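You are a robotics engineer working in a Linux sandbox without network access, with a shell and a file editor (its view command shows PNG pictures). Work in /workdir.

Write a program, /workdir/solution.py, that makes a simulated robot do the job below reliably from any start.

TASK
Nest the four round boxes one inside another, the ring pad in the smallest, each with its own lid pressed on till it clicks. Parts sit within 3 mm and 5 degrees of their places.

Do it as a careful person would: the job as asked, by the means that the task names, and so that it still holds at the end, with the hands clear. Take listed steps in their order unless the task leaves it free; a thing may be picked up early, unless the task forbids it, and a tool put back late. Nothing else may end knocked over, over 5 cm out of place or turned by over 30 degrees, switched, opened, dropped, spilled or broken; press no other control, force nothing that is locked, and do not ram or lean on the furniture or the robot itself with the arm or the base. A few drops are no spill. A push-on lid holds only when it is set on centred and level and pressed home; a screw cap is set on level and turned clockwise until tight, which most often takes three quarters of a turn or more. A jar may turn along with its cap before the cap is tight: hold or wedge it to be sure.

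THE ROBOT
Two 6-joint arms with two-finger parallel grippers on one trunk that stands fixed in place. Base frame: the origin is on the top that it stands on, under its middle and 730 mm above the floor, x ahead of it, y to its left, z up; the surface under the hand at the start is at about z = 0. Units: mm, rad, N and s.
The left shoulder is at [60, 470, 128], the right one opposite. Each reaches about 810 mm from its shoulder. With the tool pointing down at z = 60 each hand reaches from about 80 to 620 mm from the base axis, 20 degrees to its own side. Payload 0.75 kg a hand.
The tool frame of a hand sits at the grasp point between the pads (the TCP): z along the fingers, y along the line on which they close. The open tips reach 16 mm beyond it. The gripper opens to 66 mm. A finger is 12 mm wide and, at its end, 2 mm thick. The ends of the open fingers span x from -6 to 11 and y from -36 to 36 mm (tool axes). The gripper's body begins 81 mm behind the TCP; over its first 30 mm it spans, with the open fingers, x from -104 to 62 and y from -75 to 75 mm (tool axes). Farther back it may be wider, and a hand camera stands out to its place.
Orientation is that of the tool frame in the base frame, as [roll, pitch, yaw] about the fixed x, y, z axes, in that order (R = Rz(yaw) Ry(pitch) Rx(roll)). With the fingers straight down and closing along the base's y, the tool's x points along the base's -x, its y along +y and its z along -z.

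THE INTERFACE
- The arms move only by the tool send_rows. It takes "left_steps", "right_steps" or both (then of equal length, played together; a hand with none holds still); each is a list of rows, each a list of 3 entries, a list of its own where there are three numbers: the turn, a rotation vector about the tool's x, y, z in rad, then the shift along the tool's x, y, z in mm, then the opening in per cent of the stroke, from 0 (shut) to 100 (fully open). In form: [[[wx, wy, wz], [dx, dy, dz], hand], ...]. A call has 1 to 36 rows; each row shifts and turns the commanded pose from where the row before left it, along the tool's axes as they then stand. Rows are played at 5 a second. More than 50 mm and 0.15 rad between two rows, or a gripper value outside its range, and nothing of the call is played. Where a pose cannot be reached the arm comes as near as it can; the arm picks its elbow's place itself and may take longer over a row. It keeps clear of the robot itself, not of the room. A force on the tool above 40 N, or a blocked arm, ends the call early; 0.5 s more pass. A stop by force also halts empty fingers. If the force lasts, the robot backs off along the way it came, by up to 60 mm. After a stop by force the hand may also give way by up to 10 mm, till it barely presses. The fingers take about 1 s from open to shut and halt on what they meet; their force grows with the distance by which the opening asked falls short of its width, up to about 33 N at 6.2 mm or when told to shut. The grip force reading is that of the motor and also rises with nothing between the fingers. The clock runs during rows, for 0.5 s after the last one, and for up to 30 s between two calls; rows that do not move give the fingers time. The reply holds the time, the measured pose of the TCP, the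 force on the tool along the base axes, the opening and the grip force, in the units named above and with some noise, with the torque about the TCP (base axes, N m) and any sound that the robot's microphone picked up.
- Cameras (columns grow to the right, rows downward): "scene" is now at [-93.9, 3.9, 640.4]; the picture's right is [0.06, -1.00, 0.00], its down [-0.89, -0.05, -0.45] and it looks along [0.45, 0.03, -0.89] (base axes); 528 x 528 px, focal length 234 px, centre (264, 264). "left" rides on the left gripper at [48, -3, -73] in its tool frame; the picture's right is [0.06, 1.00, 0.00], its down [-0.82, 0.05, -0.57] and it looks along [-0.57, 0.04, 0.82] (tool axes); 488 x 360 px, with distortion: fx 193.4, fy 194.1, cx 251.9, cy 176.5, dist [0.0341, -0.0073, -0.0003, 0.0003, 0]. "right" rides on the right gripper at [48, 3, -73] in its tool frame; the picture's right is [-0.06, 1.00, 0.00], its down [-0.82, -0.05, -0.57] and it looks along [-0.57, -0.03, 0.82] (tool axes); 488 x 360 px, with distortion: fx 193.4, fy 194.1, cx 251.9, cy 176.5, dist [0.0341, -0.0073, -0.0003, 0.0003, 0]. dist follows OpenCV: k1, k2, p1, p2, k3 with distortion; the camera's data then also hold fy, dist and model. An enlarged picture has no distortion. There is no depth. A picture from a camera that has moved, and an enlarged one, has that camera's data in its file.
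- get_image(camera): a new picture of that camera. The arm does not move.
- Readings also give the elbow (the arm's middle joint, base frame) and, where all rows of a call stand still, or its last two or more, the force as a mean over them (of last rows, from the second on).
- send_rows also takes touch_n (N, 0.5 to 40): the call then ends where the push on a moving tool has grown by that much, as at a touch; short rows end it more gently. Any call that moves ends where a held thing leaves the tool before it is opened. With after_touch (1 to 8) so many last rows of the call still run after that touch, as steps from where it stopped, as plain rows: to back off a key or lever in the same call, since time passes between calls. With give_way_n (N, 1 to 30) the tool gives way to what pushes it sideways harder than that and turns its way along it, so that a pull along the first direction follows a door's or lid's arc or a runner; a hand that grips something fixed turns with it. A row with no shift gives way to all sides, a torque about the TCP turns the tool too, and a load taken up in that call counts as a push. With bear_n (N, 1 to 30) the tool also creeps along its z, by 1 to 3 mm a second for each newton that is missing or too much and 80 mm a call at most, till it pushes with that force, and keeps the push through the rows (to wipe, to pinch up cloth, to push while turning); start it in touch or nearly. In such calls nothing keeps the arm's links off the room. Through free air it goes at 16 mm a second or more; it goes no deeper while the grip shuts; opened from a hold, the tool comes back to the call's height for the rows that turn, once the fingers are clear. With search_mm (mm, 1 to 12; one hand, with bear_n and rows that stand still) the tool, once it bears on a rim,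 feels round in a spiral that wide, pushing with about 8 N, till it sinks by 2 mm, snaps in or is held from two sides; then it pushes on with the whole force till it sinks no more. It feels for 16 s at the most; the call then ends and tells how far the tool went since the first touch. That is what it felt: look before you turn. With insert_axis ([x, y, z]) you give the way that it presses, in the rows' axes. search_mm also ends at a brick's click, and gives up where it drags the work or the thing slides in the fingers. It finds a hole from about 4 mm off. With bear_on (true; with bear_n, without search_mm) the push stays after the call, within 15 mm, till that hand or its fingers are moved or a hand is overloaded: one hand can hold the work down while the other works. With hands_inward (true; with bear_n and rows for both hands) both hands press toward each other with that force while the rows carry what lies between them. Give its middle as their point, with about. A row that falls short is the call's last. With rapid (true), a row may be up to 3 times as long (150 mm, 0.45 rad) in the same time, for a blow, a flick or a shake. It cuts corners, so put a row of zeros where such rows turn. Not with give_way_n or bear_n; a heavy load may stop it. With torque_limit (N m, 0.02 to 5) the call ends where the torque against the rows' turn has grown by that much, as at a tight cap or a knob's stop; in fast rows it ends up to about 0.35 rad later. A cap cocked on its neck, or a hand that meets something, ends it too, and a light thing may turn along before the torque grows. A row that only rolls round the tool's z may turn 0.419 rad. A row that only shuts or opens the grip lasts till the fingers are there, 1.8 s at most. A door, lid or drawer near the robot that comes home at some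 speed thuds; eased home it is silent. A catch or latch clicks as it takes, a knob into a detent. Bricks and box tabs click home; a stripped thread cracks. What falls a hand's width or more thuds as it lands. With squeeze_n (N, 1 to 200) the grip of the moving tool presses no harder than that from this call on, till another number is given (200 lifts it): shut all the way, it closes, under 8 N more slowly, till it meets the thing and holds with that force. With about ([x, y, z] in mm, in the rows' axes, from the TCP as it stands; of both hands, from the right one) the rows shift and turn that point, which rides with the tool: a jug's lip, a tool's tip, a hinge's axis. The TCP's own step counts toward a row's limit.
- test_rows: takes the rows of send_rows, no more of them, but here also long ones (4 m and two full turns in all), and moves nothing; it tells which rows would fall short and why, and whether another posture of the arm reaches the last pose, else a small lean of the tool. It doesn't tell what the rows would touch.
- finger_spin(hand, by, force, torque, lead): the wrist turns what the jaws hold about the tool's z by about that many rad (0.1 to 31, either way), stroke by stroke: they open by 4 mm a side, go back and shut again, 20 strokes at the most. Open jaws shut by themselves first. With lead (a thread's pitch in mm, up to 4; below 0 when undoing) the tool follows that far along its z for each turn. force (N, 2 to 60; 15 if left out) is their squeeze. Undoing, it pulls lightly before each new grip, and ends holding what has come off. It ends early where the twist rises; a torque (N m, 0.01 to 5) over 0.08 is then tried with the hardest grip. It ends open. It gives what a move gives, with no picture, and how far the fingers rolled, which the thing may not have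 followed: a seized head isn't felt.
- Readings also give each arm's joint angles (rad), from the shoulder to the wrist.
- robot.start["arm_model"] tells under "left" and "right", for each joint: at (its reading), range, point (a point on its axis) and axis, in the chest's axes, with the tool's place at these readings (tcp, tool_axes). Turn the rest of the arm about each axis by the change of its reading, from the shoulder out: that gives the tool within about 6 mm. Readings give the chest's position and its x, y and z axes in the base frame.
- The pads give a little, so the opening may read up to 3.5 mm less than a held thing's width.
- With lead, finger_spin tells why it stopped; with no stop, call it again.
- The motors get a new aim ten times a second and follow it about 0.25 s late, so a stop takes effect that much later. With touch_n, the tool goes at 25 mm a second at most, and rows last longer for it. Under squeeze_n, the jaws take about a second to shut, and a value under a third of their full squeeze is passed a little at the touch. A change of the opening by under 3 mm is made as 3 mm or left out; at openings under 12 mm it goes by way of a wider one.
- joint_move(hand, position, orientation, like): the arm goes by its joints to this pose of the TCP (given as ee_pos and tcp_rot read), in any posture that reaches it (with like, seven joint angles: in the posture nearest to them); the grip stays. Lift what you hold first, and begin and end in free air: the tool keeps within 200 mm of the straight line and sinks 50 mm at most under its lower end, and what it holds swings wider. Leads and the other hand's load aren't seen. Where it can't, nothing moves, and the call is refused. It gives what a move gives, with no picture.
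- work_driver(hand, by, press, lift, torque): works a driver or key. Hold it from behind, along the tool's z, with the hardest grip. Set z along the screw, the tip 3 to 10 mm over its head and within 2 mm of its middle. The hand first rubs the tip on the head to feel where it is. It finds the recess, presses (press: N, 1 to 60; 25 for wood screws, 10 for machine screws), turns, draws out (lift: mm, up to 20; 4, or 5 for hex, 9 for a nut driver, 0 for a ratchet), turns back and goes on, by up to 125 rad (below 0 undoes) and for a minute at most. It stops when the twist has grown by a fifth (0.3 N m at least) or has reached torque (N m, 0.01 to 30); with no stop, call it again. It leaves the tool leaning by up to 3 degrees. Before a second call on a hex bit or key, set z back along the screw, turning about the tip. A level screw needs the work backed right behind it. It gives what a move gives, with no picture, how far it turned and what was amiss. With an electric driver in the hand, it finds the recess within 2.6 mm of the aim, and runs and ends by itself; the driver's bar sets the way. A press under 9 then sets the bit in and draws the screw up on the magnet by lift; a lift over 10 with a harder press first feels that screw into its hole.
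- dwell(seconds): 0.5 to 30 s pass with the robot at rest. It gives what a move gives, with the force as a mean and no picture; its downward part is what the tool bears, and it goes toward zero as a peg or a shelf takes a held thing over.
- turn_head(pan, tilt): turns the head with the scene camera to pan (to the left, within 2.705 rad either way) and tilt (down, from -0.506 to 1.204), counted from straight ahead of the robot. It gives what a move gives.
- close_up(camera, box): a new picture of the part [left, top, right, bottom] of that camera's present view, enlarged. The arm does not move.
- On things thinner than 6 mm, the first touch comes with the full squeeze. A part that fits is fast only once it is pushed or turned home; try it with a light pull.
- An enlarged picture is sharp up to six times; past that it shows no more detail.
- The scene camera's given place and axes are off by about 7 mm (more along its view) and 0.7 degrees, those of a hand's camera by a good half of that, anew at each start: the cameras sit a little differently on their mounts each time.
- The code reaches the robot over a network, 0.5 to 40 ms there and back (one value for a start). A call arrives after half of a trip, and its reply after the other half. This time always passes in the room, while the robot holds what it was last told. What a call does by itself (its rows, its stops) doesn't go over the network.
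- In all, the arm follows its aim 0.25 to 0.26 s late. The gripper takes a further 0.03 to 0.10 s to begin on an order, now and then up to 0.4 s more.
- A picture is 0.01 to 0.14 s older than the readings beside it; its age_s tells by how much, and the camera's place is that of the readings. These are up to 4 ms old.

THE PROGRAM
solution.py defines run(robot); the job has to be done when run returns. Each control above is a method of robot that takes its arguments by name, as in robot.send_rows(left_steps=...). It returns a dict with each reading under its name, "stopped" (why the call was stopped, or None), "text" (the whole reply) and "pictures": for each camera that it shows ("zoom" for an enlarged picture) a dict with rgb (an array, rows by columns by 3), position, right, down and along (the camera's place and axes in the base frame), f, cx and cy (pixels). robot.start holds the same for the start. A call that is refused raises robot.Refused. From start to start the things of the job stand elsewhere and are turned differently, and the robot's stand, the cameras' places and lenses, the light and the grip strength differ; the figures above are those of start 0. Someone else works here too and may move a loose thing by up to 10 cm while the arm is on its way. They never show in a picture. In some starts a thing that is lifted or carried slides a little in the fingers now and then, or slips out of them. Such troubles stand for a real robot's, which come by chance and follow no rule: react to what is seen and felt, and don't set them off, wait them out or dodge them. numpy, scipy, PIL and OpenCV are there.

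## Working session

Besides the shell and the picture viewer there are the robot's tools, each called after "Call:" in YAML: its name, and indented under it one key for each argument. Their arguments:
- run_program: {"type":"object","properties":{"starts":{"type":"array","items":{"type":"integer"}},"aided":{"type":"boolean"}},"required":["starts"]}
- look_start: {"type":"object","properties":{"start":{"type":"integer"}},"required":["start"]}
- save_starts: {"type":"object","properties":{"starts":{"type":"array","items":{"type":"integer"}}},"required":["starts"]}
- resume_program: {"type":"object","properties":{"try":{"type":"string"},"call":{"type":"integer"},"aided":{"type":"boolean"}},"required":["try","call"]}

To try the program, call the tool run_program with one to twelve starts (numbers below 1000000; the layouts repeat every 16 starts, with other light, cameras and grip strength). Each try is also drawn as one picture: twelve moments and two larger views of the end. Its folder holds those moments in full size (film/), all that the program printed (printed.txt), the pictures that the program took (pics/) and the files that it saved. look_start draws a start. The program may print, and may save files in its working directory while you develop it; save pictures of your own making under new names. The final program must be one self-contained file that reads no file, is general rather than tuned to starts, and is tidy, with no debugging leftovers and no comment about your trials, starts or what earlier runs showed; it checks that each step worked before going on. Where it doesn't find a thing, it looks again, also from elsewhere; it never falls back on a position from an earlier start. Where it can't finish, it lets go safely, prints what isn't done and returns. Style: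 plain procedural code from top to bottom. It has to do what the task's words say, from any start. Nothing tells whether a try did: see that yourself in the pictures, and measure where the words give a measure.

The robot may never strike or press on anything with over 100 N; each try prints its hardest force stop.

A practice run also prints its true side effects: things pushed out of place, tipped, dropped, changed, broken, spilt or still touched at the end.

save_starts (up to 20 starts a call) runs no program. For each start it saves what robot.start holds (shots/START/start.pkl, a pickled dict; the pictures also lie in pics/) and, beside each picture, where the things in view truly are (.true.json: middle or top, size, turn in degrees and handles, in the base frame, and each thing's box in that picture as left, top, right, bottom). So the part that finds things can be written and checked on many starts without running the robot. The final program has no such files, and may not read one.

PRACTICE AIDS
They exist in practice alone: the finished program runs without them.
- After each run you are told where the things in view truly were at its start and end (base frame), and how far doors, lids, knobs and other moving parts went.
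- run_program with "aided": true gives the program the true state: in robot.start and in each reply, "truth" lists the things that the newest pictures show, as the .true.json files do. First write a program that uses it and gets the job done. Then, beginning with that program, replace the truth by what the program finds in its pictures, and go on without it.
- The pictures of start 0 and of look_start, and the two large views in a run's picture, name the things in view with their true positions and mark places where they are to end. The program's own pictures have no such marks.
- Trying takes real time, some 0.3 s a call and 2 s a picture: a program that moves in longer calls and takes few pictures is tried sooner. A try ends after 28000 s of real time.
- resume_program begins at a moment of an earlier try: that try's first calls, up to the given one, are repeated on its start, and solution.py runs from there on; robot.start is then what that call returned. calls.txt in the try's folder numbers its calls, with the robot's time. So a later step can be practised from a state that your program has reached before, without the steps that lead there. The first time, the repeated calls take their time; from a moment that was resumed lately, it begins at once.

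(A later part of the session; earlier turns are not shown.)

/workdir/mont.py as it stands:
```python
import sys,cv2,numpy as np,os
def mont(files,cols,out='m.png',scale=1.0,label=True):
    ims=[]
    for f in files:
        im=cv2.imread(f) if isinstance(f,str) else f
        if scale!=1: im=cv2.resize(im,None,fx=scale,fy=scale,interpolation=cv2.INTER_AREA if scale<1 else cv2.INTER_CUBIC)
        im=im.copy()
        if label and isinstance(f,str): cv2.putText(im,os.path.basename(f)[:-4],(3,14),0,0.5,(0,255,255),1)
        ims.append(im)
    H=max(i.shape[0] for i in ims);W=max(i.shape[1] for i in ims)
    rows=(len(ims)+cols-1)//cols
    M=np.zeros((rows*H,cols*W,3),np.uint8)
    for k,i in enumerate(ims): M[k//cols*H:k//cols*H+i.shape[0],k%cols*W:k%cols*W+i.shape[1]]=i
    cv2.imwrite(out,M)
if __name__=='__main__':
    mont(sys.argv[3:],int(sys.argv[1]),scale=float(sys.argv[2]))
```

```bash
cd /workdir && cat src/p2.py
```

```text
# ---------------------------------------------------------------- moving

def new_friction():
    """A joint rests where its command is less than a band's width from a middle offset. Both are learnt."""
    band = np.array([2.8, 18.0, 7.0, 3.0, 4.0, 3.0]) / 1000
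    return Record(lag=np.c_[np.zeros(6), band], cov=np.array([np.diag([b + 0.002, 0.3 * b]) ** 2 for b in band]))


def learn_friction(hand, start, goal, way):
    friction = hand.friction
    for j in range(6):
        friction.cov[j] += np.diag([2e-5, 2e-6]) * (length(goal - start) + 0.01) * (friction.lag[j, 1] / 0.007 + 0.2)
        if way[j]:
            row = np.array([1, way[j]])
            gain = friction.cov[j] @ row / (row @ friction.cov[j] @ row + 0.0013 ** 2)
            friction.lag[j] += gain * np.clip(goal[j] - hand.q[j], -0.02, 0.02)
            friction.lag[j, 1] = max(friction.lag[j, 1], 0.001)
            friction.cov[j] -= np.outer(gain, row @ friction.cov[j])


def note(world, reply):
    """Take in a reply's readings."""
    for hand in world.hands:
        R = Rotation.from_euler('xyz', reply[hand.name + '_tcp_rot']).as_matrix()
        q = solve(read_pose, hand, np.array(reply[hand.name + '_ee_pos']), R,
                  np.array(reply[hand.name + '_joint angles'])[JOINTS])
        keep = 0.85 * np.exp(-length(q - hand.q) / 0.4)
        nearby = slice(hand.slot.stop - 6, hand.slot.stop)
        world.state[nearby] *= keep
        world.cov[nearby, :] *= keep
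        world.cov[:, nearby] *= keep
        world.cov[nearby, nearby] += np.diag(ARM_DOUBT[-6:] ** 2) * (1 - keep ** 2)
        hand.q, hand.gap = q, reply[hand.name + '_finger_gap']
        hand.force = np.array(reply[hand.name + '_ft_force'])
    world.sounds += ''.join(line for line in reply['text'].lower().splitlines() if 'sound' in line or 'click' in line)
    refresh(world)


def play(world, hand, commands, **options):
    """Command these joint angles, one set a row."""
    rows = []
    for q in commands:
        p, R = read_pose(hand, q)[:2]
        shift, spin = p - hand.command.p, turn_vector(R @ hand.command.R.T)
        count = int(max(length(shift) / 48, length(spin) / 0.14)) + 1
        for i in range(count):
            axes = turn(spin * i / count) @ hand.command.R
            rows.append([(spin @ axes / count).tolist(), (shift @ axes / count).tolist(), hand.opening / STROKE * 100])
        hand.command = Record(p=p, R=R, q=q)
    hand.parked = False
    for first in range(0, len(rows), 36):
        reply = world.robot.send_rows(**{hand.name + '_steps': rows[first:first + 36]}, **options)
        note(world, reply)
        if reply['stopped']:
            q = hand.q + hand.friction.lag[:, 0]
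            p, R = read_pose(hand, q)[:2]
            hand.command = Record(p=p, R=R, q=q)
            raise RuntimeError(f"the {hand.name} arm was stopped: {reply['stopped']}")


def follow(world, hand, path, learn=True):
    """Move the joints along the path, leading each by its friction, and leave them at ease."""
    middle, band = hand.friction.lag.T
    start, turning_point, way = hand.q, hand.q.copy(), np.zeros(6)
    commands = []
    for q in path:
        moving = np.abs(q - turning_point) > 0.0004
        way = np.where(moving, np.sign(q - turning_point), way)
        turning_point = np.where(moving, q, turning_point)
        if not commands:
            commands.append(start + middle + 0.7 * way * band)
        commands.append(q + middle + way * band)
    play(world, hand, commands + commands[-1:] * 2 + [path[-1] + middle + 0.2 * way * band])
    trace_move(world, hand, start, path[-1], way, commands[-1])
    if learn:
        learn_friction(hand, start, path[-1], way)


def straight(hand, p, R, speed, start=None):
    """Joint angles along a straight line, one set a row, easing in and out."""
    q = hand.q if start is None else start
    p0, R0 = true_pose(hand, q)[:2]
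    spin = turn_vector(R @ R0.T)
    count = int(max(length(p - p0), 250 * length(spin)) / (0.2 * speed) * 1.3) + 2
    path = []
    for t in np.linspace(0, 1, count + 1)[1:]:
        t -= 0.8 * np.sin(2 * np.pi * t) / (2 * np.pi) * (0.4 if t < 0.5 else 1)
        q = solve(true_pose, hand, p0 + t * (p - p0), turn(t * spin) @ R0, q)
        path.append(q)
    return path


def move(world, hand, p, R, speed=60, learn=True):
    follow(world, hand, straight(hand, p, R, speed), learn)


def set_opening(world, hand, opening, **options):
    hand.opening = opening
    play(world, hand, [hand.command.q] * 3, **options)


def bearing_of(hand, p):
    return np.arctan2(*(p - hand.shoulder)[1::-1])


def stretch(hand, p, R):
    return length(p - WRIST * R[:, 2] - hand.shoulder)


def within_reach(hand, p, R):
    """The tool's axes, leaning outwards as far as it takes to reach p."""
    outwards = turn(0.01 * np.cross(unit(level(p - hand.shoulder)), UP))
    for _ in range(90):
        if stretch(hand, p, R) <= REACH:
            break
        R = outwards @ R
    return R


def safe_height(world, hand):
    """How high the fingertips must be for hand and load to pass over everything."""
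    top = max([BOARD] + [part.p[2] + part.h + (KNOB_H if part.kind == 'lid' else 0)
                         for part in known_parts(world) if part.holder is None])
    if hand.load is None:
        return max(top + 35, 140)
    return top + 22 + hand.load.under + np.max((hand.p - hand.load.p) @ hand.load.R[:, 2])


def travel(world, hand, p, R):
    """Go up, across and down to a pose."""
    for other in world.hands:
        if other is not hand:
            park(world, other)
    height = safe_height(world, hand)
    speed = 200 if hand.load is None else 130
    path = [hand.q]
    if hand.p[2] < height - 3:
        above = level(hand.p) + height * UP
        path += straight(hand, above, within_reach(hand, above, hand.R), speed * 0.7)
    above = level(p) + max(height, p[2]) * UP
    bearing = bearing_of(hand, above)
    roll = turn_vector(aim(bearing).T @ turn_onto(R[:, 2], -UP) @ R)[2]
    start, end = path[-1], solve(true_pose, hand, above, within_reach(hand, above, R), np.r_[bearing, 0.2, 1.3, 0, 1.6, roll])
    count = int(np.max(np.abs(end - start) * [550, 450, 350, 250, 250, 250]) / (0.2 * speed)) + 3
    for t in (1 - np.cos(np.linspace(0, np.pi, count + 1)[1:])) / 2:
        q = start + t * (end - start)
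        p_now, R_now = true_pose(hand, q)[:2]
        if p_now[2] < height - 4:
            p_now[2] = height - 4
            q = solve(true_pose, hand, p_now, within_reach(hand, p_now, R_now), q)
        path.append(q)
    if p[2] < height - 1:
        path += straight(hand, p, R, speed * 0.6, path[-1])
    follow(world, hand, path)


def rest_place(hand):
    return hand.shoulder * [1, 1, 0] + [270, -0.04 * hand.shoulder[1], 200]


def park(world, hand):
    """Take a hand out of the way."""
    if not hand.parked:
        others = [other for other in world.hands if other is not hand and not other.parked]
        for other in others:
            other.parked = True
        travel(world, hand, rest_place(hand) - 16 * UP, aim(0))
        for other in others:
            other.parked = False
        hand.parked = True


def take_command(world, hand, p):
    """Go to a pose by the joints; that also makes the commanded pose known."""
    R = aim(bearing_of(hand, p))
    note(world, world.robot.joint_move(hand=hand.name, position=p.tolist(),
                                       orientation=Rotation.from_matrix(R).as_euler('xyz').tolist()))
    hand.command = Record(p=p, R=R, q=solve(read_pose, hand, p, R, hand.q))


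def find_fingertips(world, hand):
    """Place the hand's camera by where it sees the corners of the fingertips."""
    for opening in (42, 27, 52, 34):
        set_opening(world, hand, opening)
        view = new_view(world.robot.close_up(camera=hand.name, box=[150, 70, 350, 218])['pictures']['zoom'], hand.mount)
        rgb = cv2.GaussianBlur(view.rgb, (0, 0), 1.0)
        bright = rgb.max(2)
        between = (np.median(bright[:120]) + np.median(bright[-50:, :60])) / 2
        dark = ((bright < between) & (np.ptp(rgb, axis=2) < 0.25 * bright + 5)).astype(np.float32)
        rays, misfit = [], 0
        for side in (-1, 1):
            corner = project(view, np.array([5, side * hand.gap / 2, 0]))
            wedge = np.zeros((41, 41), np.uint8)
            fill_hull(wedge, project(view, finger_points(hand.gap, side, 0.2, 28)) - corner + 20)
            match = cv2.matchTemplate(dark, wedge.astype(np.float32) / 255, cv2.TM_SQDIFF) / wedge.size
            left, top = np.maximum(corner - 85, 0).astype(int)
            least, _, at, _ = cv2.minMaxLoc(match[top:top + 130, left:left + 130])
            ray = hand.mount.R @ np.r_[(np.add(at, [left + 20, top + 20]) - view.centre) / view.f, 1]
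            rays.append(ray / ray[2])
            misfit = max(misfit, least)
        skew, span, _ = rays[1] - rays[0]
        place = [5, 0, 0] - np.mean(rays, axis=0) * (hand.gap + 0.35) / span
        trace('tips', hand.name, misfit, skew / span, place - hand.mount.p)
        if misfit < 0.08 and abs(skew / span) < 0.03 and length(place - hand.mount.p) < 18:
            hand.mount.p = place
            refresh(world)
            return
    raise RuntimeError(f'the {hand.name} camera does not show the fingertips')
```

```bash
cd /workdir && cat src/p3.py src/dbg.py src/x1.py
```

```text
# ---------------------------------------------------------------- looking at the work

def look(world, hand, parts, reach=4, scene=False):
    """Measure these parts with a hand's camera, and perhaps the scene camera too."""
    points = np.vstack([around(part, reach + 4) for part in parts])
    views = [take(world, eye, points) for eye in [hand.eye] + [world.eye] * scene]
    missed = names(observe(world, views, reach))
    for part in parts:
        trace('  ', part.name, part.p, 'axis', part.R[:2, 2] * 1000, 'sd', np.sqrt(np.diag(world.cov)[part.slot])[:5] * [1, 1, 1, 1000, 1000],
              *(['held', hand.R.T @ (part.p - hand.p), hand.R.T @ part.R[:, 2] * 1000] if part.holder else []))
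    return missed


def find_arm(world, hand):
    """Learn the first of an arm's errors from two wide views of the parts."""
    teal = world.parts['teal box']
    for far in (0, 1):
        p = level(hand.shoulder + (0.55 + 0.12 * far) * (teal.p - hand.shoulder)) + (190 - 30 * far) * UP
        travel(world, hand, p, aim(bearing_of(hand, p) + (0.5 - far) * 0.8, 0.1 + 0.1 * far))
        views, state, cov = [take(world, hand.eye)], world.state, world.cov
        for shift in ((0, 0), (18, 0), (-18, 0), (0, 18), (0, -18)):
            world.state, world.cov = state.copy(), cov.copy()
            world.state[hand.slot.start + 10:hand.slot.start + 12] += shift
            refresh(world)
            observe(world, views, 12 if far else 28)
            if sum(part.met for part in known_parts(world)) > 0.6 * sum(part.expected for part in known_parts(world)):
                break
        else:
            raise RuntimeError(f'the {hand.name} camera does not show the parts as the scene camera does')


# ---------------------------------------------------------------- planning

def new_grasp(part, lean, side):
    """Where the part's foot and axis lie in the tool's axes, and how wide the fingers come."""
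    if part.kind == 'lid':
        point, opening, width = [0, 0, part.h + 3 + 5 * np.sin(abs(lean))], 32, 2 * KNOB_R
    elif side:
        point, opening, width = [0, side * (part.top + part.inner) / 2, part.h - 8], 17, part.top - part.inner
    else:
        point, opening, width = [0, 0, part.h - 7], min(2 * part.r + 16, STROKE), 2 * part.r
    axes = aim(0, lean)
    return Record(lean=lean, side=side, foot=-(point @ axes), axis=UP @ axes, opening=opening, width=width)


def tool_pose(grasp, bearing, foot, axis=UP):
    R = aim(bearing, grasp.lean)
    R = turn_onto(R @ grasp.axis, axis) @ R
    return foot - R @ grasp.foot, R


def clearance(world, part, p, R, opening):
    """How far the hand stays from everything but this part."""
    points = np.vstack([finger_points(opening, -1, 0.25), finger_points(opening, 1, 0.25), body_points()]) @ R.T + p
    gaps = [length(level(points)) - POST_R, 3 * (points[:, 2] - BOARD)]
    for other in known_parts(world):
        if other is not part:
            local = (points - other.p) @ other.R
            radius = length(local[:, :2])
            inside = length(level(p - other.p)) < other.inner
            top = other.h + (KNOB_H if other.kind == 'lid' else 0)
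            gaps.append(np.maximum(other.inner - radius if inside else radius - other.r, local[:, 2] - top))
    return np.min(gaps)


def best_bearing(world, hand, part, grasp, foot, axis, rise, opening, shy=0.0):
    """The cost of the best way to hold the part at this place, and its bearing."""
    natural, best = bearing_of(hand, foot), (np.inf, 0.0)
    for off in sorted(np.radians(np.arange(-90, 91, 15)), key=abs):
        cost = 0.5 * off ** 2
        if cost > best[0]:
            break
        p, R = tool_pose(grasp, natural + off, foot, axis)
        p = p + shy * unit(level(foot - p))
        far = max(stretch(hand, p, R), stretch(hand, p + rise * UP, R))
        if far < REACH and stretch(hand, p, R) > 200:
            room = clearance(world, part, p, R, opening)
            cost += ramp(room, 16, 0) ** 2 * 3 + 0.1 * ramp(far, 540, REACH)
            if room > 1.5 and cost < best[0]:
                best = cost, natural + off
    return best


def best_plan(world, part, foot, rise, shy, leans):
    """The best hand and grasp to take the part from where it is to this place, or None."""
    best = None
    for lean in leans:
        for hand in world.hands:
            for side in (-1, 1) if part.kind == 'box' and 2 * part.r > STROKE - 10 else (0,):
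                grasp = new_grasp(part, lean, side)
                cost = 8 * lean ** 2 + 0.15 * hand.parked
                if best is not None and cost > best.cost:
                    continue
                taking = best_bearing(world, hand, part, grasp, part.p, part.R[:, 2], 20, grasp.opening)
                if cost + taking[0] < (np.inf if best is None else best.cost):
                    setting = best_bearing(world, hand, part, grasp, foot, UP, rise, grasp.width + 10, shy)
                    cost += taking[0] + setting[0]
                    if cost < (np.inf if best is None else best.cost):
                        best = Record(cost=cost, hand=hand, grasp=grasp, taking=taking[1], bearing=setting[1])
    return best


# ---------------------------------------------------------------- taking and setting down

def settle(world, hand, goal, tolerance, tries=4):
    """Bring the hand to the pose that goal() gives, using only the wrist for the last millimetres sideways."""
    for _ in range(tries):
        p, R = goal()
        miss = p - hand.p
        if length(miss[:2]) < tolerance and abs(miss[2]) < 1.2:
            break
        if abs(miss[2]) < 1.2 and length(miss[:2]) < 2.5:
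            axes = true_pose(hand, hand.q)[2]
            step = np.r_[0, 0, 0, np.linalg.solve(jacobian(hand.p, axes, hand.joints)[:2, 3:5], miss[:2]), 0]
            follow(world, hand, [hand.q + t * step for t in (0.4, 0.7, 0.9, 1)])
        else:
            move(world, hand, p, R, 20)


def pick(world, part, plan):
    hand, grasp = plan.hand, plan.grasp

    def pose(rise=0.0):
        p, R = tool_pose(grasp, plan.taking, part.p, part.R[:, 2])
        p = p + rise * part.R[:, 2]
        return p, within_reach(hand, p, R)

    trace('PICK', part.name, hand.name, 'lean', grasp.lean, 'side', grasp.side, 'bearings', plan.taking, plan.bearing, 'cost', plan.cost)
    hand.opening = grasp.opening
    travel(world, hand, *pose(55))
    loosen(world, part, [3, 3, 2, 0.04, 0.04, 0.001])
    for rise, reach in ((22, 9), (0, 3)):
        look(world, hand, [part], reach)
        if not is_seen(part):
            part.known = False
            raise RuntimeError(f'the {part.name} is not where it was')
        move(world, hand, *pose(rise), 45)
    settle(world, hand, pose, 1.2, 2)
    set_opening(world, hand, 0, squeeze_n=7 if part.kind == 'pad' else 200)
    trace('gap', hand.gap)
    hand.load = part
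    centred = part.p + hand.R[:, 1] * ((hand.p + hand.R @ grasp.foot - part.p) @ hand.R[:, 1])
    put(world, part, centred, part.R, [2, 2, 2, 0.08, 0.08, 0.08], hand)
    p = hand.p + 30 * UP
    move(world, hand, p, within_reach(hand, p, hand.R), 40)
    look(world, hand, [part], 9, True)


def load_pose(plan, foot, axis=UP):
    """The hand's pose that brings the foot of what it holds to this place."""
    hand = plan.hand
    held = Record(lean=plan.grasp.lean, foot=(hand.load.p - hand.p) @ hand.R, axis=hand.load.R[:, 2] @ hand.R)
    p, R = tool_pose(held, plan.bearing, foot, axis)
    for _ in range(3):
        R = within_reach(hand, p, R)
        p = foot - R @ held.foot
    return p, R


def let_go(world, hand, opening):
    part, hand.load = hand.load, None
    set_opening(world, hand, opening)
    put(world, part, part.p, part.R, [2, 2, 2, 0.04, 0.04, 0.001])


def begin(robot):
    world = new_world(robot)
    for hand in world.hands:
        take_command(world, hand, rest_place(hand))
        find_fingertips(world, hand)
        hand.parked = True
    survey(world)
    teal = world.parts['teal box']
    for entry, value, doubt in ((2, BOARD, 0.1), (3, 0, 0.001), (4, 0, 0.001)):
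        pin(world, teal, entry, value, doubt)
    for hand in world.hands:
        find_arm(world, hand)
    return world
import pickle, time
np.set_printoptions(precision=2, suppress=True, linewidth=200)
TRACE = []; MOVES = []; CLOCK = [0]; DRAW = [None]; ECHO = [False]
def trace(*a):
    s = '%5.0f ' % CLOCK[0] + ' '.join('%.3f' % x if isinstance(x, float) else str(x) for x in a); TRACE.append(s)
    if ECHO[0]: print(s)
def trace_fit(world, views, parts, found, step):
    trace('   fit', views[0].eye.name, 'f%.0f' % views[0].f[0], ' '.join('%s:%d/%d' % (p.name[:2] + p.name.split()[1][0], p.met, p.expected) for p in parts if p.expected))
    if DRAW[0]: DRAW[0](world, views, parts, found, step)
def trace_move(world, hand, start, goal, way, command):
    MOVES.append((hand.name, start, goal, way, command, hand.q.copy(), hand.friction.lag.copy(), hand.load is not None, weight_levers(hand, hand.q)))
    p, R = true_pose(hand, goal)[:2]
    trace('   move', hand.name[0], hand.p.round(1), 'short', (p - hand.p).round(1), ((goal - hand.q) * 1000).round(1), 'F', hand.force)
def logged(robot):
    log = []
    def add(name, kw, r):
        q = {k: v for k, v in r.items() if k != 'pictures'}
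        q['pictures'] = {c: {k: v for k, v in p.items() if k != 'rgb'} for c, p in r.get('pictures', {}).items()}
        log.append(dict(call=name, kw=kw, r=q, line=len(TRACE)))
        CLOCK[0] = r.get('time', CLOCK[0])
        if name != 'start':
            extra = [l for l in r.get('text', '').splitlines() if not l.startswith(('time', 'left', 'right', 'chest', 'head'))]
            if (extra and not q['pictures']) or r.get('stopped'): trace('   TEXT', len(log) - 1, r.get('stopped'), extra)
    def wrap(name):
        def f(**kw):
            r = getattr(robot, name)(**kw); add(name, kw, r); return r
        return f
    add('start', {}, robot.start)
    out = Record(start=robot.start, Refused=robot.Refused, log=log)
    for name in ('send_rows', 'test_rows', 'get_image', 'close_up', 'joint_move', 'dwell', 'turn_head'): setattr(out, name, wrap(name))
    return out
def checkpoint(world, name):
    robot = world.robot; world.robot = None
    start = {k: v for k, v in robot.start.items() if k != 'pictures'}
    start['pictures'] = {c: dict(p, rgb=p['rgb'].shape) for c, p in robot.start['pictures'].items()}
    pickle.dump((world, start), open('cp_%s.pkl' % name, 'wb')); world.robot = robot
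    trace('CHECKPOINT', name, 'call', len(robot.log) - 1)
def save_logs(robot):
    pickle.dump(robot.log, open('log.pkl', 'wb')); pickle.dump(MOVES, open('moves.pkl', 'wb')); open('trace.txt', 'w').write('\n'.join(TRACE) + '\n')
LEANS = np.radians([0, 5, -5, 10, -10, 15, -15, 20, 25])
def run(robot):
    robot = logged(robot)
    try:
        world = begin(robot)
        for p in known_parts(world): trace(p.name, p.p, p.R[:2, 2] * 1000)
        checkpoint(world, 'begin')
        for colour in ('yellow', 'purple'):
            lid, box = world.parts[colour + ' lid'], world.parts[colour + ' box']
            rim = lambda rise: box.p + (box.h + rise) * UP
            plan = best_plan(world, lid, rim(-10), 30, 0, LEANS); hand = plan.hand
            pick(world, lid, plan)
            travel(world, hand, *load_pose(plan, rim(35)))
            look(world, hand, [lid, box], 4, True)
            move(world, hand, *load_pose(plan, rim(15)), 30)
            look(world, hand, [lid, box], 2, True)
            move(world, hand, *load_pose(plan, rim(4)), 15)
            settle(world, hand, lambda: load_pose(plan, rim(4)), 0.35)
            look(world, hand, [lid, box], 2, True)
            checkpoint(world, colour)
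            for z in (1, -2, -5, -8, -11, -14, -18, -22):
                move(world, hand, *load_pose(plan, rim(z)), 10, learn=z > 0); trace('z', z, lid.p - rim(0))
            loosen(world, lid, [1, 1, 2, .05, .05, .05]); loosen(world, box, [1, 1, .1, .002, .002, .001])
            look(world, hand, [lid, box], 4, True)
            let_go(world, hand, 32)
            move(world, hand, hand.p + 30 * UP, hand.R)
            look(world, hand, [lid, box], 4, True)
    finally:
        save_logs(robot)
```

```bash
cd /workdir && ls runs/ && ls runs/011_start5 && cat dev/off.py && grep -v "fit scene f[67]" runs/011_start5/trace.txt | cut -c1-200 | sed -n 1,140p
```

```text
002_start1
003_start0
004_start0
005_start0
006_start14
006_start5
008_start14
008_start5
009_start16
009_start17
009_start18
009_start19
009_start20
009_start21
009_start22
009_start23
010_start24
010_start25
010_start26
010_start27
010_start28
010_start29
010_start30
010_start31
011_start5
calls.txt
cp_begin.pkl
cp_purple.pkl
cp_yellow.pkl
film
film.png
log.pkl
moves.pkl
pics
printed.txt
solution.py
trace.txt
"""offline helpers: load the program and feed it logged pictures"""
import sys,types,glob,os,pickle,json,cv2,numpy as np
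sys.path.insert(0,'/workdir');sys.path.insert(0,'/workdir/dev')
from mont import mont
from util import loadlog,pic,tname
def load(parts=('p1','p2','p3','dbg')):
    S=types.ModuleType('S');src=''.join(open('/workdir/src/%s.py'%p).read() for p in parts if os.path.exists('/workdir/src/%s.py'%p))
    open('/tmp/S.py','w').write(src);exec(compile(src,'/tmp/S.py','exec'),S.__dict__);return S
def start_of(d,L):
    st=dict(L[0]['r']);st['pictures']={c:pic(d,0,c) for c in ('scene','left','right')};return st
def overlay(S,world,view,found=(),step=None,k=1.5):
    im=np.clip(view.rgb,0,255);im=im*(1-.35*view.hidden[...,None])+view.hidden[...,None]*[40,0,0]
    im=cv2.resize(im.astype(np.uint8)[:,:,::-1],None,fx=k,fy=k,interpolation=cv2.INTER_CUBIC)
    for p in S.known_parts(world):
        for x in S.project(view,S.outline(p,view.eye)[0]):
            if abs(x).max()<3000: cv2.circle(im,tuple(np.round((x+.5)*k-.5).astype(int)),0,(255,255,255),-1)
    for e in found:
        if e.view is view:
            for x,n,o,r in zip(e.pixels,e.normal,e.offset,e.offset-e.motion@step):
                cv2.circle(im,tuple(np.round((x+n*o+.5)*k-.5).astype(int)),1,(0,255,0) if abs(r)<.9 else (0,0,255),-1)
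    return im
    3 tips left 0.008 -0.003 [ 1.93  1.93 -0.63]
    6 tips right 0.007 -0.001 [-6.5   2.76  5.35]
   13    move l [186.3 216.5 187.1] short [0.1 0.3 2.9] [-2.8 -7.2 -2.8  2.8  2.1 -2.2] F [ 1.8 -1.6  0.5]
   13    fit left f193 teb:43/64 tel:52/61 pil:23/31 yel:127/133 grp:30/75
   17    move l [215.7 162.1 155.4] short [-0.7 -0.9  4.6] [  3.1 -11.3  -1.9  -0.3  -1.4  -2. ] F [-3.5  5.4 -4.7]
   17    fit left f193 teb:72/79 pib:139/166 yeb:152/153 pub:98/142 pil:35/45
   22    move l [328.3 451.5 183.6] short [ 1.5 -0.4  0.4] [ 1.4  1.9 -3.2 -0.6 -2.6  6.6] F [ 2.4 -0.4 -1.5]
   28    move r [ 187.6 -208.9  189.5] short [0.7 1.4 0.5] [ 0.4  2.5 -3.6 -0.3 -2.3  1.6] F [-3.7 -3.2 -0.7]
   28    fit right f193 teb:64/68 pib:74/79 yeb:23/30 pub:107/140 tel:149/176 pil:76/85 yel:55/67 pul:35/58 grp:47/99
   31    move r [ 215.9 -151.   151.6] short [ 1.  -0.   8.4] [ -3.7 -20.2  -4.    2.    0.4  -8.6] F [-2.4 -3.7 -5. ]
   31    fit right f193 teb:57/59 pub:257/260 pil:104/115 pul:45/87 grp:99/144
   31 teal box [294.82   7.21   8.99] [-0.34 -0.13]
   31 pink box [ 169.45 -279.04   10.24] [1.35 1.96]
   31 yellow box [390.12 173.52   7.91] [2.76 0.28]
   31 purple box [ 189.25 -118.42   11.02] [-0.77 -0.25]
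   31 teal lid [217.36 329.09   9.41] [-1.21 -2.29]
   31 pink lid [ 392.31 -254.41    8.23] [-2.27  1.43]
   31 yellow lid [425.61 291.94   8.42] [-1.69 -1.66]
   31 purple lid [ 404.79 -102.72    8.44] [-0.09  0.36]
   31 grey pad [146.01 -21.45  10.43] [-0.13 -0.14]
   31 CHECKPOINT begin call 17
   31 PICK yellow lid left lean 0.000 side 0 bearings -0.453 -0.731 cost 0.150
   36    move r [ 330.5 -451.4  183.1] short [-0.7  0.2  0.9] [ 0.6 -3.4  0.   0.3  2.5  6.7] F [ 2.8  1.2 -1.6]
   40    move l [425.5 291.1  80.5] short [-0.   0.7  3. ] [-2.3 -7.1 -0.1  1.7  3.1  2.7] F [-1.   0.5 -1.1]
   40    fit left f411 yeb:20/21 yel:76/76
   40    yellow lid [426.43 292.16   8.37] axis [0.06 6.02] sd [ 2.45  2.55  1.44 19.32 19.51]
   43    move l [426.  292.1  51.3] short [ 0.4  0.3 -1. ] [ -0.4   1.8   0.7  -1.2  -3.  -11.1] F [-0.7  0.9 -0.2]
   43    fit left f410 yeb:8/8 yel:70/73
   43    yellow lid [426.41 292.07   8.23] axis [0.02 6.48] sd [ 2.45  2.55  1.36 13.97 14.02]
   45    move l [427.6 291.2  28.9] short [-1.2  1.  -0.7] [-0.  -2.2  6.1 -2.1 -2.4 -0.9] F [ 4.6 -3.   3.6]
   47    move l [427.2 291.5  28.8] short [-0.8  0.7  0.1] [ 0.3  0.7 -1.5 -2.3  6.7  0.3] F [-0.8 -0.1 -1.2]
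   49 gap 14.000
   51    move l [425.2 292.5  53.2] short [ 1.9 -1.   5.6] [  0.8 -11.7  -2.9  -1.4  -1.3   2.2] F [ 5.6 -2.4 -2.5]
   51    fit left f306 yeb:269/272 tel:40/43 yel:195/204
   51    yellow lid [423.86 292.63  32.29] axis [23.7  -9.79] sd [0.19 0.14 0.27 8.15 7.64] held [ 1.02  0.2  20.6 ] [ -11.62   -4.36 -999.92]
   57    move l [390.7 173.4 112.7] short [ 0.1 -0.7  0.5] [-0.7  2.3 -5.3  3.6  3.9  4.5] F [ 2.2 -2.1  1. ]
   57    fit left f346 teb:117/124 yeb:155/156 tel:15/23 yel:184/199
   57    yellow lid [390.43 173.63  92.27] axis [-2.04 -0.62] sd [0.14 0.1  0.2  6.2  5.75] held [ 0.97  0.2  20.65] [ -12.47   -1.9  -999.92]
   57    yellow box [390.36 173.2    8.41] axis [3.06 0.38] sd [2.41 2.47 0.54 2.75 2.72]
   60    move l [390.1 172.4  93.7] short [ 0.7  0.3 -0.4] [ 0.   0.6  0.4 -3.2 -2.4 -3.7] F [ 2.7 -0.8  1.1]
   60    fit left f366 teb:114/122 yeb:106/118 tel:16/26 yel:168/196
   60    yellow lid [389.58 172.89  72.85] axis [2.45 2.31] sd [0.12 0.09 0.17 5.43 4.99] held [ 0.96  0.19 20.67] [ -11.47   -1.34 -999.93]
   60    yellow box [390.41 173.2    8.33] axis [2.97 0.51] sd [2.41 2.47 0.53 2.65 2.64]
   62    move l [390.  173.   83.1] short [ 0.8 -0.3 -0.9] [ 0.7  2.  -0.  -2.9 -4.3 -4.4] F [-5.4  5.2 -1. ]
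   65    move l [392.2 171.7  83.2] short [-1.3  1.  -0.1] [-1.1 -1.   1.9  3.2  5.  -1.9] F [ 2.5 -1.8 -0.8]
   67    move l [390.  173.5  83.4] short [ 0.8 -0.9 -0.2] [ 0.2  1.  -0.8  0.3 -4.7 -1.1] F [-4.8  3.3 -2.3]
   68    move l [390.5 172.7  79.7] short [ 0.4 -0.1  2.5] [ 0.9 -4.6 -1.5 -2.8  1.4  3.1] F [-4.   2.7 -2.7]
   70    move l [392.5 172.4  83.5] short [-1.6  0.2 -1.3] [ 0.2 -0.3  4.9  3.9 -0.5  2.6] F [ 1.7 -1.6 -0.5]
   70    fit left f366 teb:112/119 yeb:77/77 tel:19/28 yel:143/193
   70    yellow lid [392.22 172.88  63.03] axis [-5.75  0.63] sd [0.1  0.08 0.15 4.98 4.53] held [ 0.95  0.19 20.67] [ -11.27   -0.73 -999.94]
   70    yellow box [390.43 173.21   8.35] axis [2.98 0.64] sd [2.41 2.47 0.52 2.64 2.65]
   70 CHECKPOINT yellow call 41
   72    move l [391.3 172.6  79. ] short [-0.4  0.   0.3] [ 1.1  0.6 -1.9 -1.   4.2  1.2] F [ 7.3 -6.8  3. ]
   72 z 1 [ 0.47 -0.07  0.72]
   74    move l [390.7 173.5  74.8] short [ 0.2 -0.9  1.4] [ 0.9 -2.2 -1.5  0.8 -0.6  2.7] F [-2.5  2.2 -2.3]
   74 z -2 [-0.22  0.96 -3.43]
   76    move l [390.5 173.3  72.6] short [ 0.3 -0.7  0.6] [ 0.4 -1.4  0.   0.6 -2.8  0.5] F [-3.8  3.4 -1.2]
   76 z -5 [-0.36  0.74 -5.64]
   78    move l [391.2 172.9  71.4] short [-0.3 -0.3 -1.2] [ 0.7  1.9  1.2  0.6 -2.1 -3.8] F [ 0.4 -0.8  0. ]
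   78 z -8 [ 0.33  0.29 -6.82]
   80    move l [391.4 172.6  68.1] short [-0.6  0.  -0.9] [ 0.5  1.6  0.6  0.6  0.8 -3.5] F [ 1.  -0.4  1.3]
   80 z -11 [  0.63  -0.07 -10.12]
   83    move l [391.  172.7  66.3] short [-0.1 -0.1 -2.1] [ 0.1  2.9  2.7  0.4 -4.6 -3.7] F [-6.   3.8  0. ]
   83 z -14 [  0.15   0.07 -11.94]
   85    move l [392.2 171.9  64.6] short [-1.4  0.7 -4.4] [ 0.5  5.8  6.2  0.6 -4.1 -3. ] F [-0.7  1.   4.9]
   85 z -18 [  1.5   -0.82 -13.6 ]
   88    TEXT 49 None ['heard: snap']
   88    move l [392.6 171.4  63.7] short [-1.8  1.2 -7.4] [ 1.1 11.6  7.6 -1.3 -5.3 -1.3] F [ 5.5 -4.8 13.1]
   88 z -22 [  1.99  -1.41 -14.58]
   88    fit left f348 teb:108/117 yeb:59/60 tel:22/31 yel:142/198
   88    yellow lid [390.8  172.92  42.97] axis [10.18 -2.34] sd [0.18 0.13 0.26 8.74 7.87] held [ 1.31  0.14 20.66] [ -34.21    3.17 -999.41]
   88    yellow box [390.68 173.05   8.35] axis [2.98 0.68] sd [0.93 0.93 0.11 2.06 2.06]
   92    move l [391.8 172.   90.8] short [-0.1  0.2  1.7] [-0.6 -2.  -2.8  1.1  5.  -1.2] F [ 4.2 -3.2 -2.4]
   92    fit left f406 teb:101/107 yeb:60/60 tel:25/31 yel:178/225
   92    yellow lid [391.08 172.86  43.18] axis [ 6.89 -0.26] sd [0.89 0.86 0.48 7.2  6.68]
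   92    yellow box [390.73 173.01   8.35] axis [2.98 0.72] sd [0.85 0.85 0.12 2.11 2.11]
   92 PICK purple lid right lean 0.087 side 0 bearings 1.605 1.221 cost 1.602
   96    move l [328.8 449.9 189.4] short [ 0.9  1.3 -5.4] [-3.5 14.1  4.7 -1.7 -5.5 -5.5] F [ 6.7 -0.4  3.8]
  102    move r [ 403.4 -102.5   78.4] short [0.5 0.8 1.9] [ 1.3 -3.9  0.3 -2.2 -3.9  3.4] F [-4.1 -3.7  0.8]
  102    fit right f488 pul:92/152
  102    purple lid [ 403.42 -101.17    7.39] axis [ 2.66 -4.16] sd [ 1.89  2.07  1.67 32.86 26.31]
  105    move r [ 403.7 -100.9   43.8] short [-0.2 -0.5  2.4] [-1.  -4.2 -1.   1.2  5.2 -1.2] F [-4.4 -2.8 -2.3]
  105    fit right f488 pul:76/139
  105    purple lid [ 403.41 -101.09    7.63] axis [  4.38 -13.86] sd [ 1.89  2.04  1.64 27.01 19.66]
  107    move r [ 403.8 -101.2   26.8] short [-0.3 -0.2 -2.3] [-0.1  3.9  1.3  1.  -2.2 -8. ] F [-2.3  0.2  1.2]
  109    move r [ 402.5 -101.7   23.5] short [1.  0.4 1. ] [-0.4  2.4 -7.8 -1.5  6.   4.4] F [-6.8 -6.8 -0.5]
  111 gap 14.000
  113    move r [ 402.7 -103.9   45.3] short [-0.   1.6  8.3] [  1.4 -16.2  -0.5   2.    1.5  -3. ] F [ 2.8  2.5 -2.7]
  113    fit right f412 teb:107/126 pil:93/97 pul:156/237
  113    purple lid [ 402.03 -103.61   31.29] axis [55.17  9.5 ] sd [ 0.2   0.22  0.52 18.48 16.7 ] held [ 1.99 -0.05 13.65] [ -93.13  -42.77 -994.74]
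  120    move r [ 188.  -116.5   87.5] short [ 0.   0.1 -2.3] [ 2.3  5.2  1.4 -4.9 -3.5  9.6] F [-1.9 -3.6 -3.3]
  120    fit right f433 teb:33/33 pib:60/62 pub:137/137 pul:43/116 grp:151/173
  120    purple lid [ 189.05 -116.39   73.86] axis [ 1.7  -8.05] sd [ 0.16  0.17  0.44 17.43 16.07] held [ 2.   -0.06 13.65] [ -89.14  -44.28 -995.03]
  120    purple box [ 188.58 -117.44   10.68] axis [-0.41  0.42] sd [1.57 1.24 0.48 3.82 3.93]
  123    move r [ 188.6 -115.9   65. ] short [-0.4 -0.6  0.2] [-0.  -1.3  0.9  1.3  2.2 -6. ] F [-1.6 -4.6 -1.8]
  123    fit right f467 teb:29/29 pib:53/54 pub:35/35 pul:43/117 grp:137/140
  123    purple lid [ 188.96 -117.02   51.06] axis [-1.49 -1.69] sd [ 0.15  0.15  0.38 16.51 15.64] held [ 2.02 -0.08 13.57] [ -88.57  -44.08 -995.09]
  123    purple box [ 188.58 -117.43   10.67] axis [-0.49  0.01] sd [1.57 1.24 0.47 3.81 3.94]
  125    move r [ 188.  -116.2   53.6] short [ 0.2 -0.2  0.5] [-0.5 -3.5  3.2 -0.5 -3.6  1.6] F [-1.1 -4.4 -3.9]
  125    fit right f483 teb:22/22 pib:55/55 pub:32/32 pul:43/117 grp:134/140
  125    purple lid [ 188.49 -117.2    39.98] axis [1.31 2.7 ] sd [ 0.14  0.14  0.34 15.83 15.36] held [ 2.03 -0.09 13.54] [ -87.46  -44.35 -995.18]
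  125    purple box [ 188.57 -117.43   10.67] axis [-0.39  0.06] sd [1.57 1.24 0.48 3.84 3.96]
  125 CHECKPOINT purple call 75
  127    move r [ 188.7 -117.2   51.1] short [-0.5  0.8 -0.1] [ 0.6  2.5 -3.3  2.9  2.   2.5] F [-0.8 -2.8 -2.9]
  127 z 1 [ 0.54 -0.82  1.08]
  129    move r [ 188.3 -116.4   48.2] short [-0.2  0.  -0.2] [ 0.5  1.8 -2.1  0.   3.1 -3.1] F [-0.3 -1.5 -1.8]
  129 z -2 [ 0.15  0.03 -1.83]
  132    move r [ 188.3 -116.1   45.2] short [-0.1 -0.3 -0.2] [ 0.2  1.6 -1.9  0.1  4.1 -3.5] F [-0.4 -1.7 -3.1]
  132 z -5 [ 0.15  0.33 -4.84]
  134    move r [ 188.4 -116.4   42.7] short [-0.2 -0.  -0.7] [ 0.7  2.5 -1.1 -0.2  1.5 -1.7] F [ 0.4 -2.2 -2.1]
  134 z -8 [ 0.24  0.08 -7.34]
  136    move r [ 188.  -116.3   40.2] short [ 0.2 -0.1 -1.2] [-0.3  4.2 -1.6 -0.5  1.5  1.6] F [-0.1 -2.   0.4]
  136 z -11 [-0.15  0.18 -9.85]
  138    move r [ 188.8 -115.8   39.6] short [-0.6 -0.6 -3.6] [ 1.1 10.  -0.7 -0.2  0.7 -0.2] F [-1.  -4.6  3.9]
  138 z -14 [  0.6    0.74 -10.44]
  140    TEXT 82 None ['heard: snap']
  140    move r [ 188.5 -114.2   39.1] short [-0.3 -2.2 -7.1] [-0.1 16.5  3.5 -2.6 -3.  -0.7] F [-3.9 -8.5  3.9]
  140 z -18 [  0.3    2.44 -10.95]
  144    move r [ 189.3 -112.2   38.8] short [ -1.1  -4.2 -10.8] [ 0.4 24.2  6.1 -2.5 -1.4  0.6] F [-4.8 -9.3 10.2]
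  144 z -22 [  1.2    4.58 -11.24]
  144    fit right f433 teb:22/22 pib:41/42 pub:3/47 pul:27/45 grp:135/140
  144    fit right f433 teb:22/22 pib:41/42 pul:36/43 grp:135/140
  144    purple lid [ 189.94 -111.88   23.96] axis [-19.68 -15.02] sd [ 0.37  0.33  0.69 35.78 41.91] held [ 1.2   0.15 14.85] [ -95.46  -28.45 -995.03]
  144    purple box [ 188.57 -117.43   10.67] axis [-0.39  0.06] sd [1.   1.   0.11 2.06 2.06]
  148    move r [ 192.  -112.6   72.1] short [-0.2  0.2 -2.3] [-0.5  5.6  0.7  2.6 -3.4 -2.6] F [ 1.   2.3 -2.8]
  148    fit right f486 teb:30/30 pib:44/44 pub:4/63 pul:81/122 grp:136/140
  148    fit right f486 teb:30/30 pib:44/44 pul:84/122 grp:136/140
  148    purple lid [ 187.75 -111.2    23.85] axis [  4.81 -30.49] sd [ 1.2   1.05  0.66 27.4  18.75]
  148    purple box [ 188.57 -117.43   10.67] axis [-0.39  0.06] sd [1.   1.   0.12 2.12 2.12]
```

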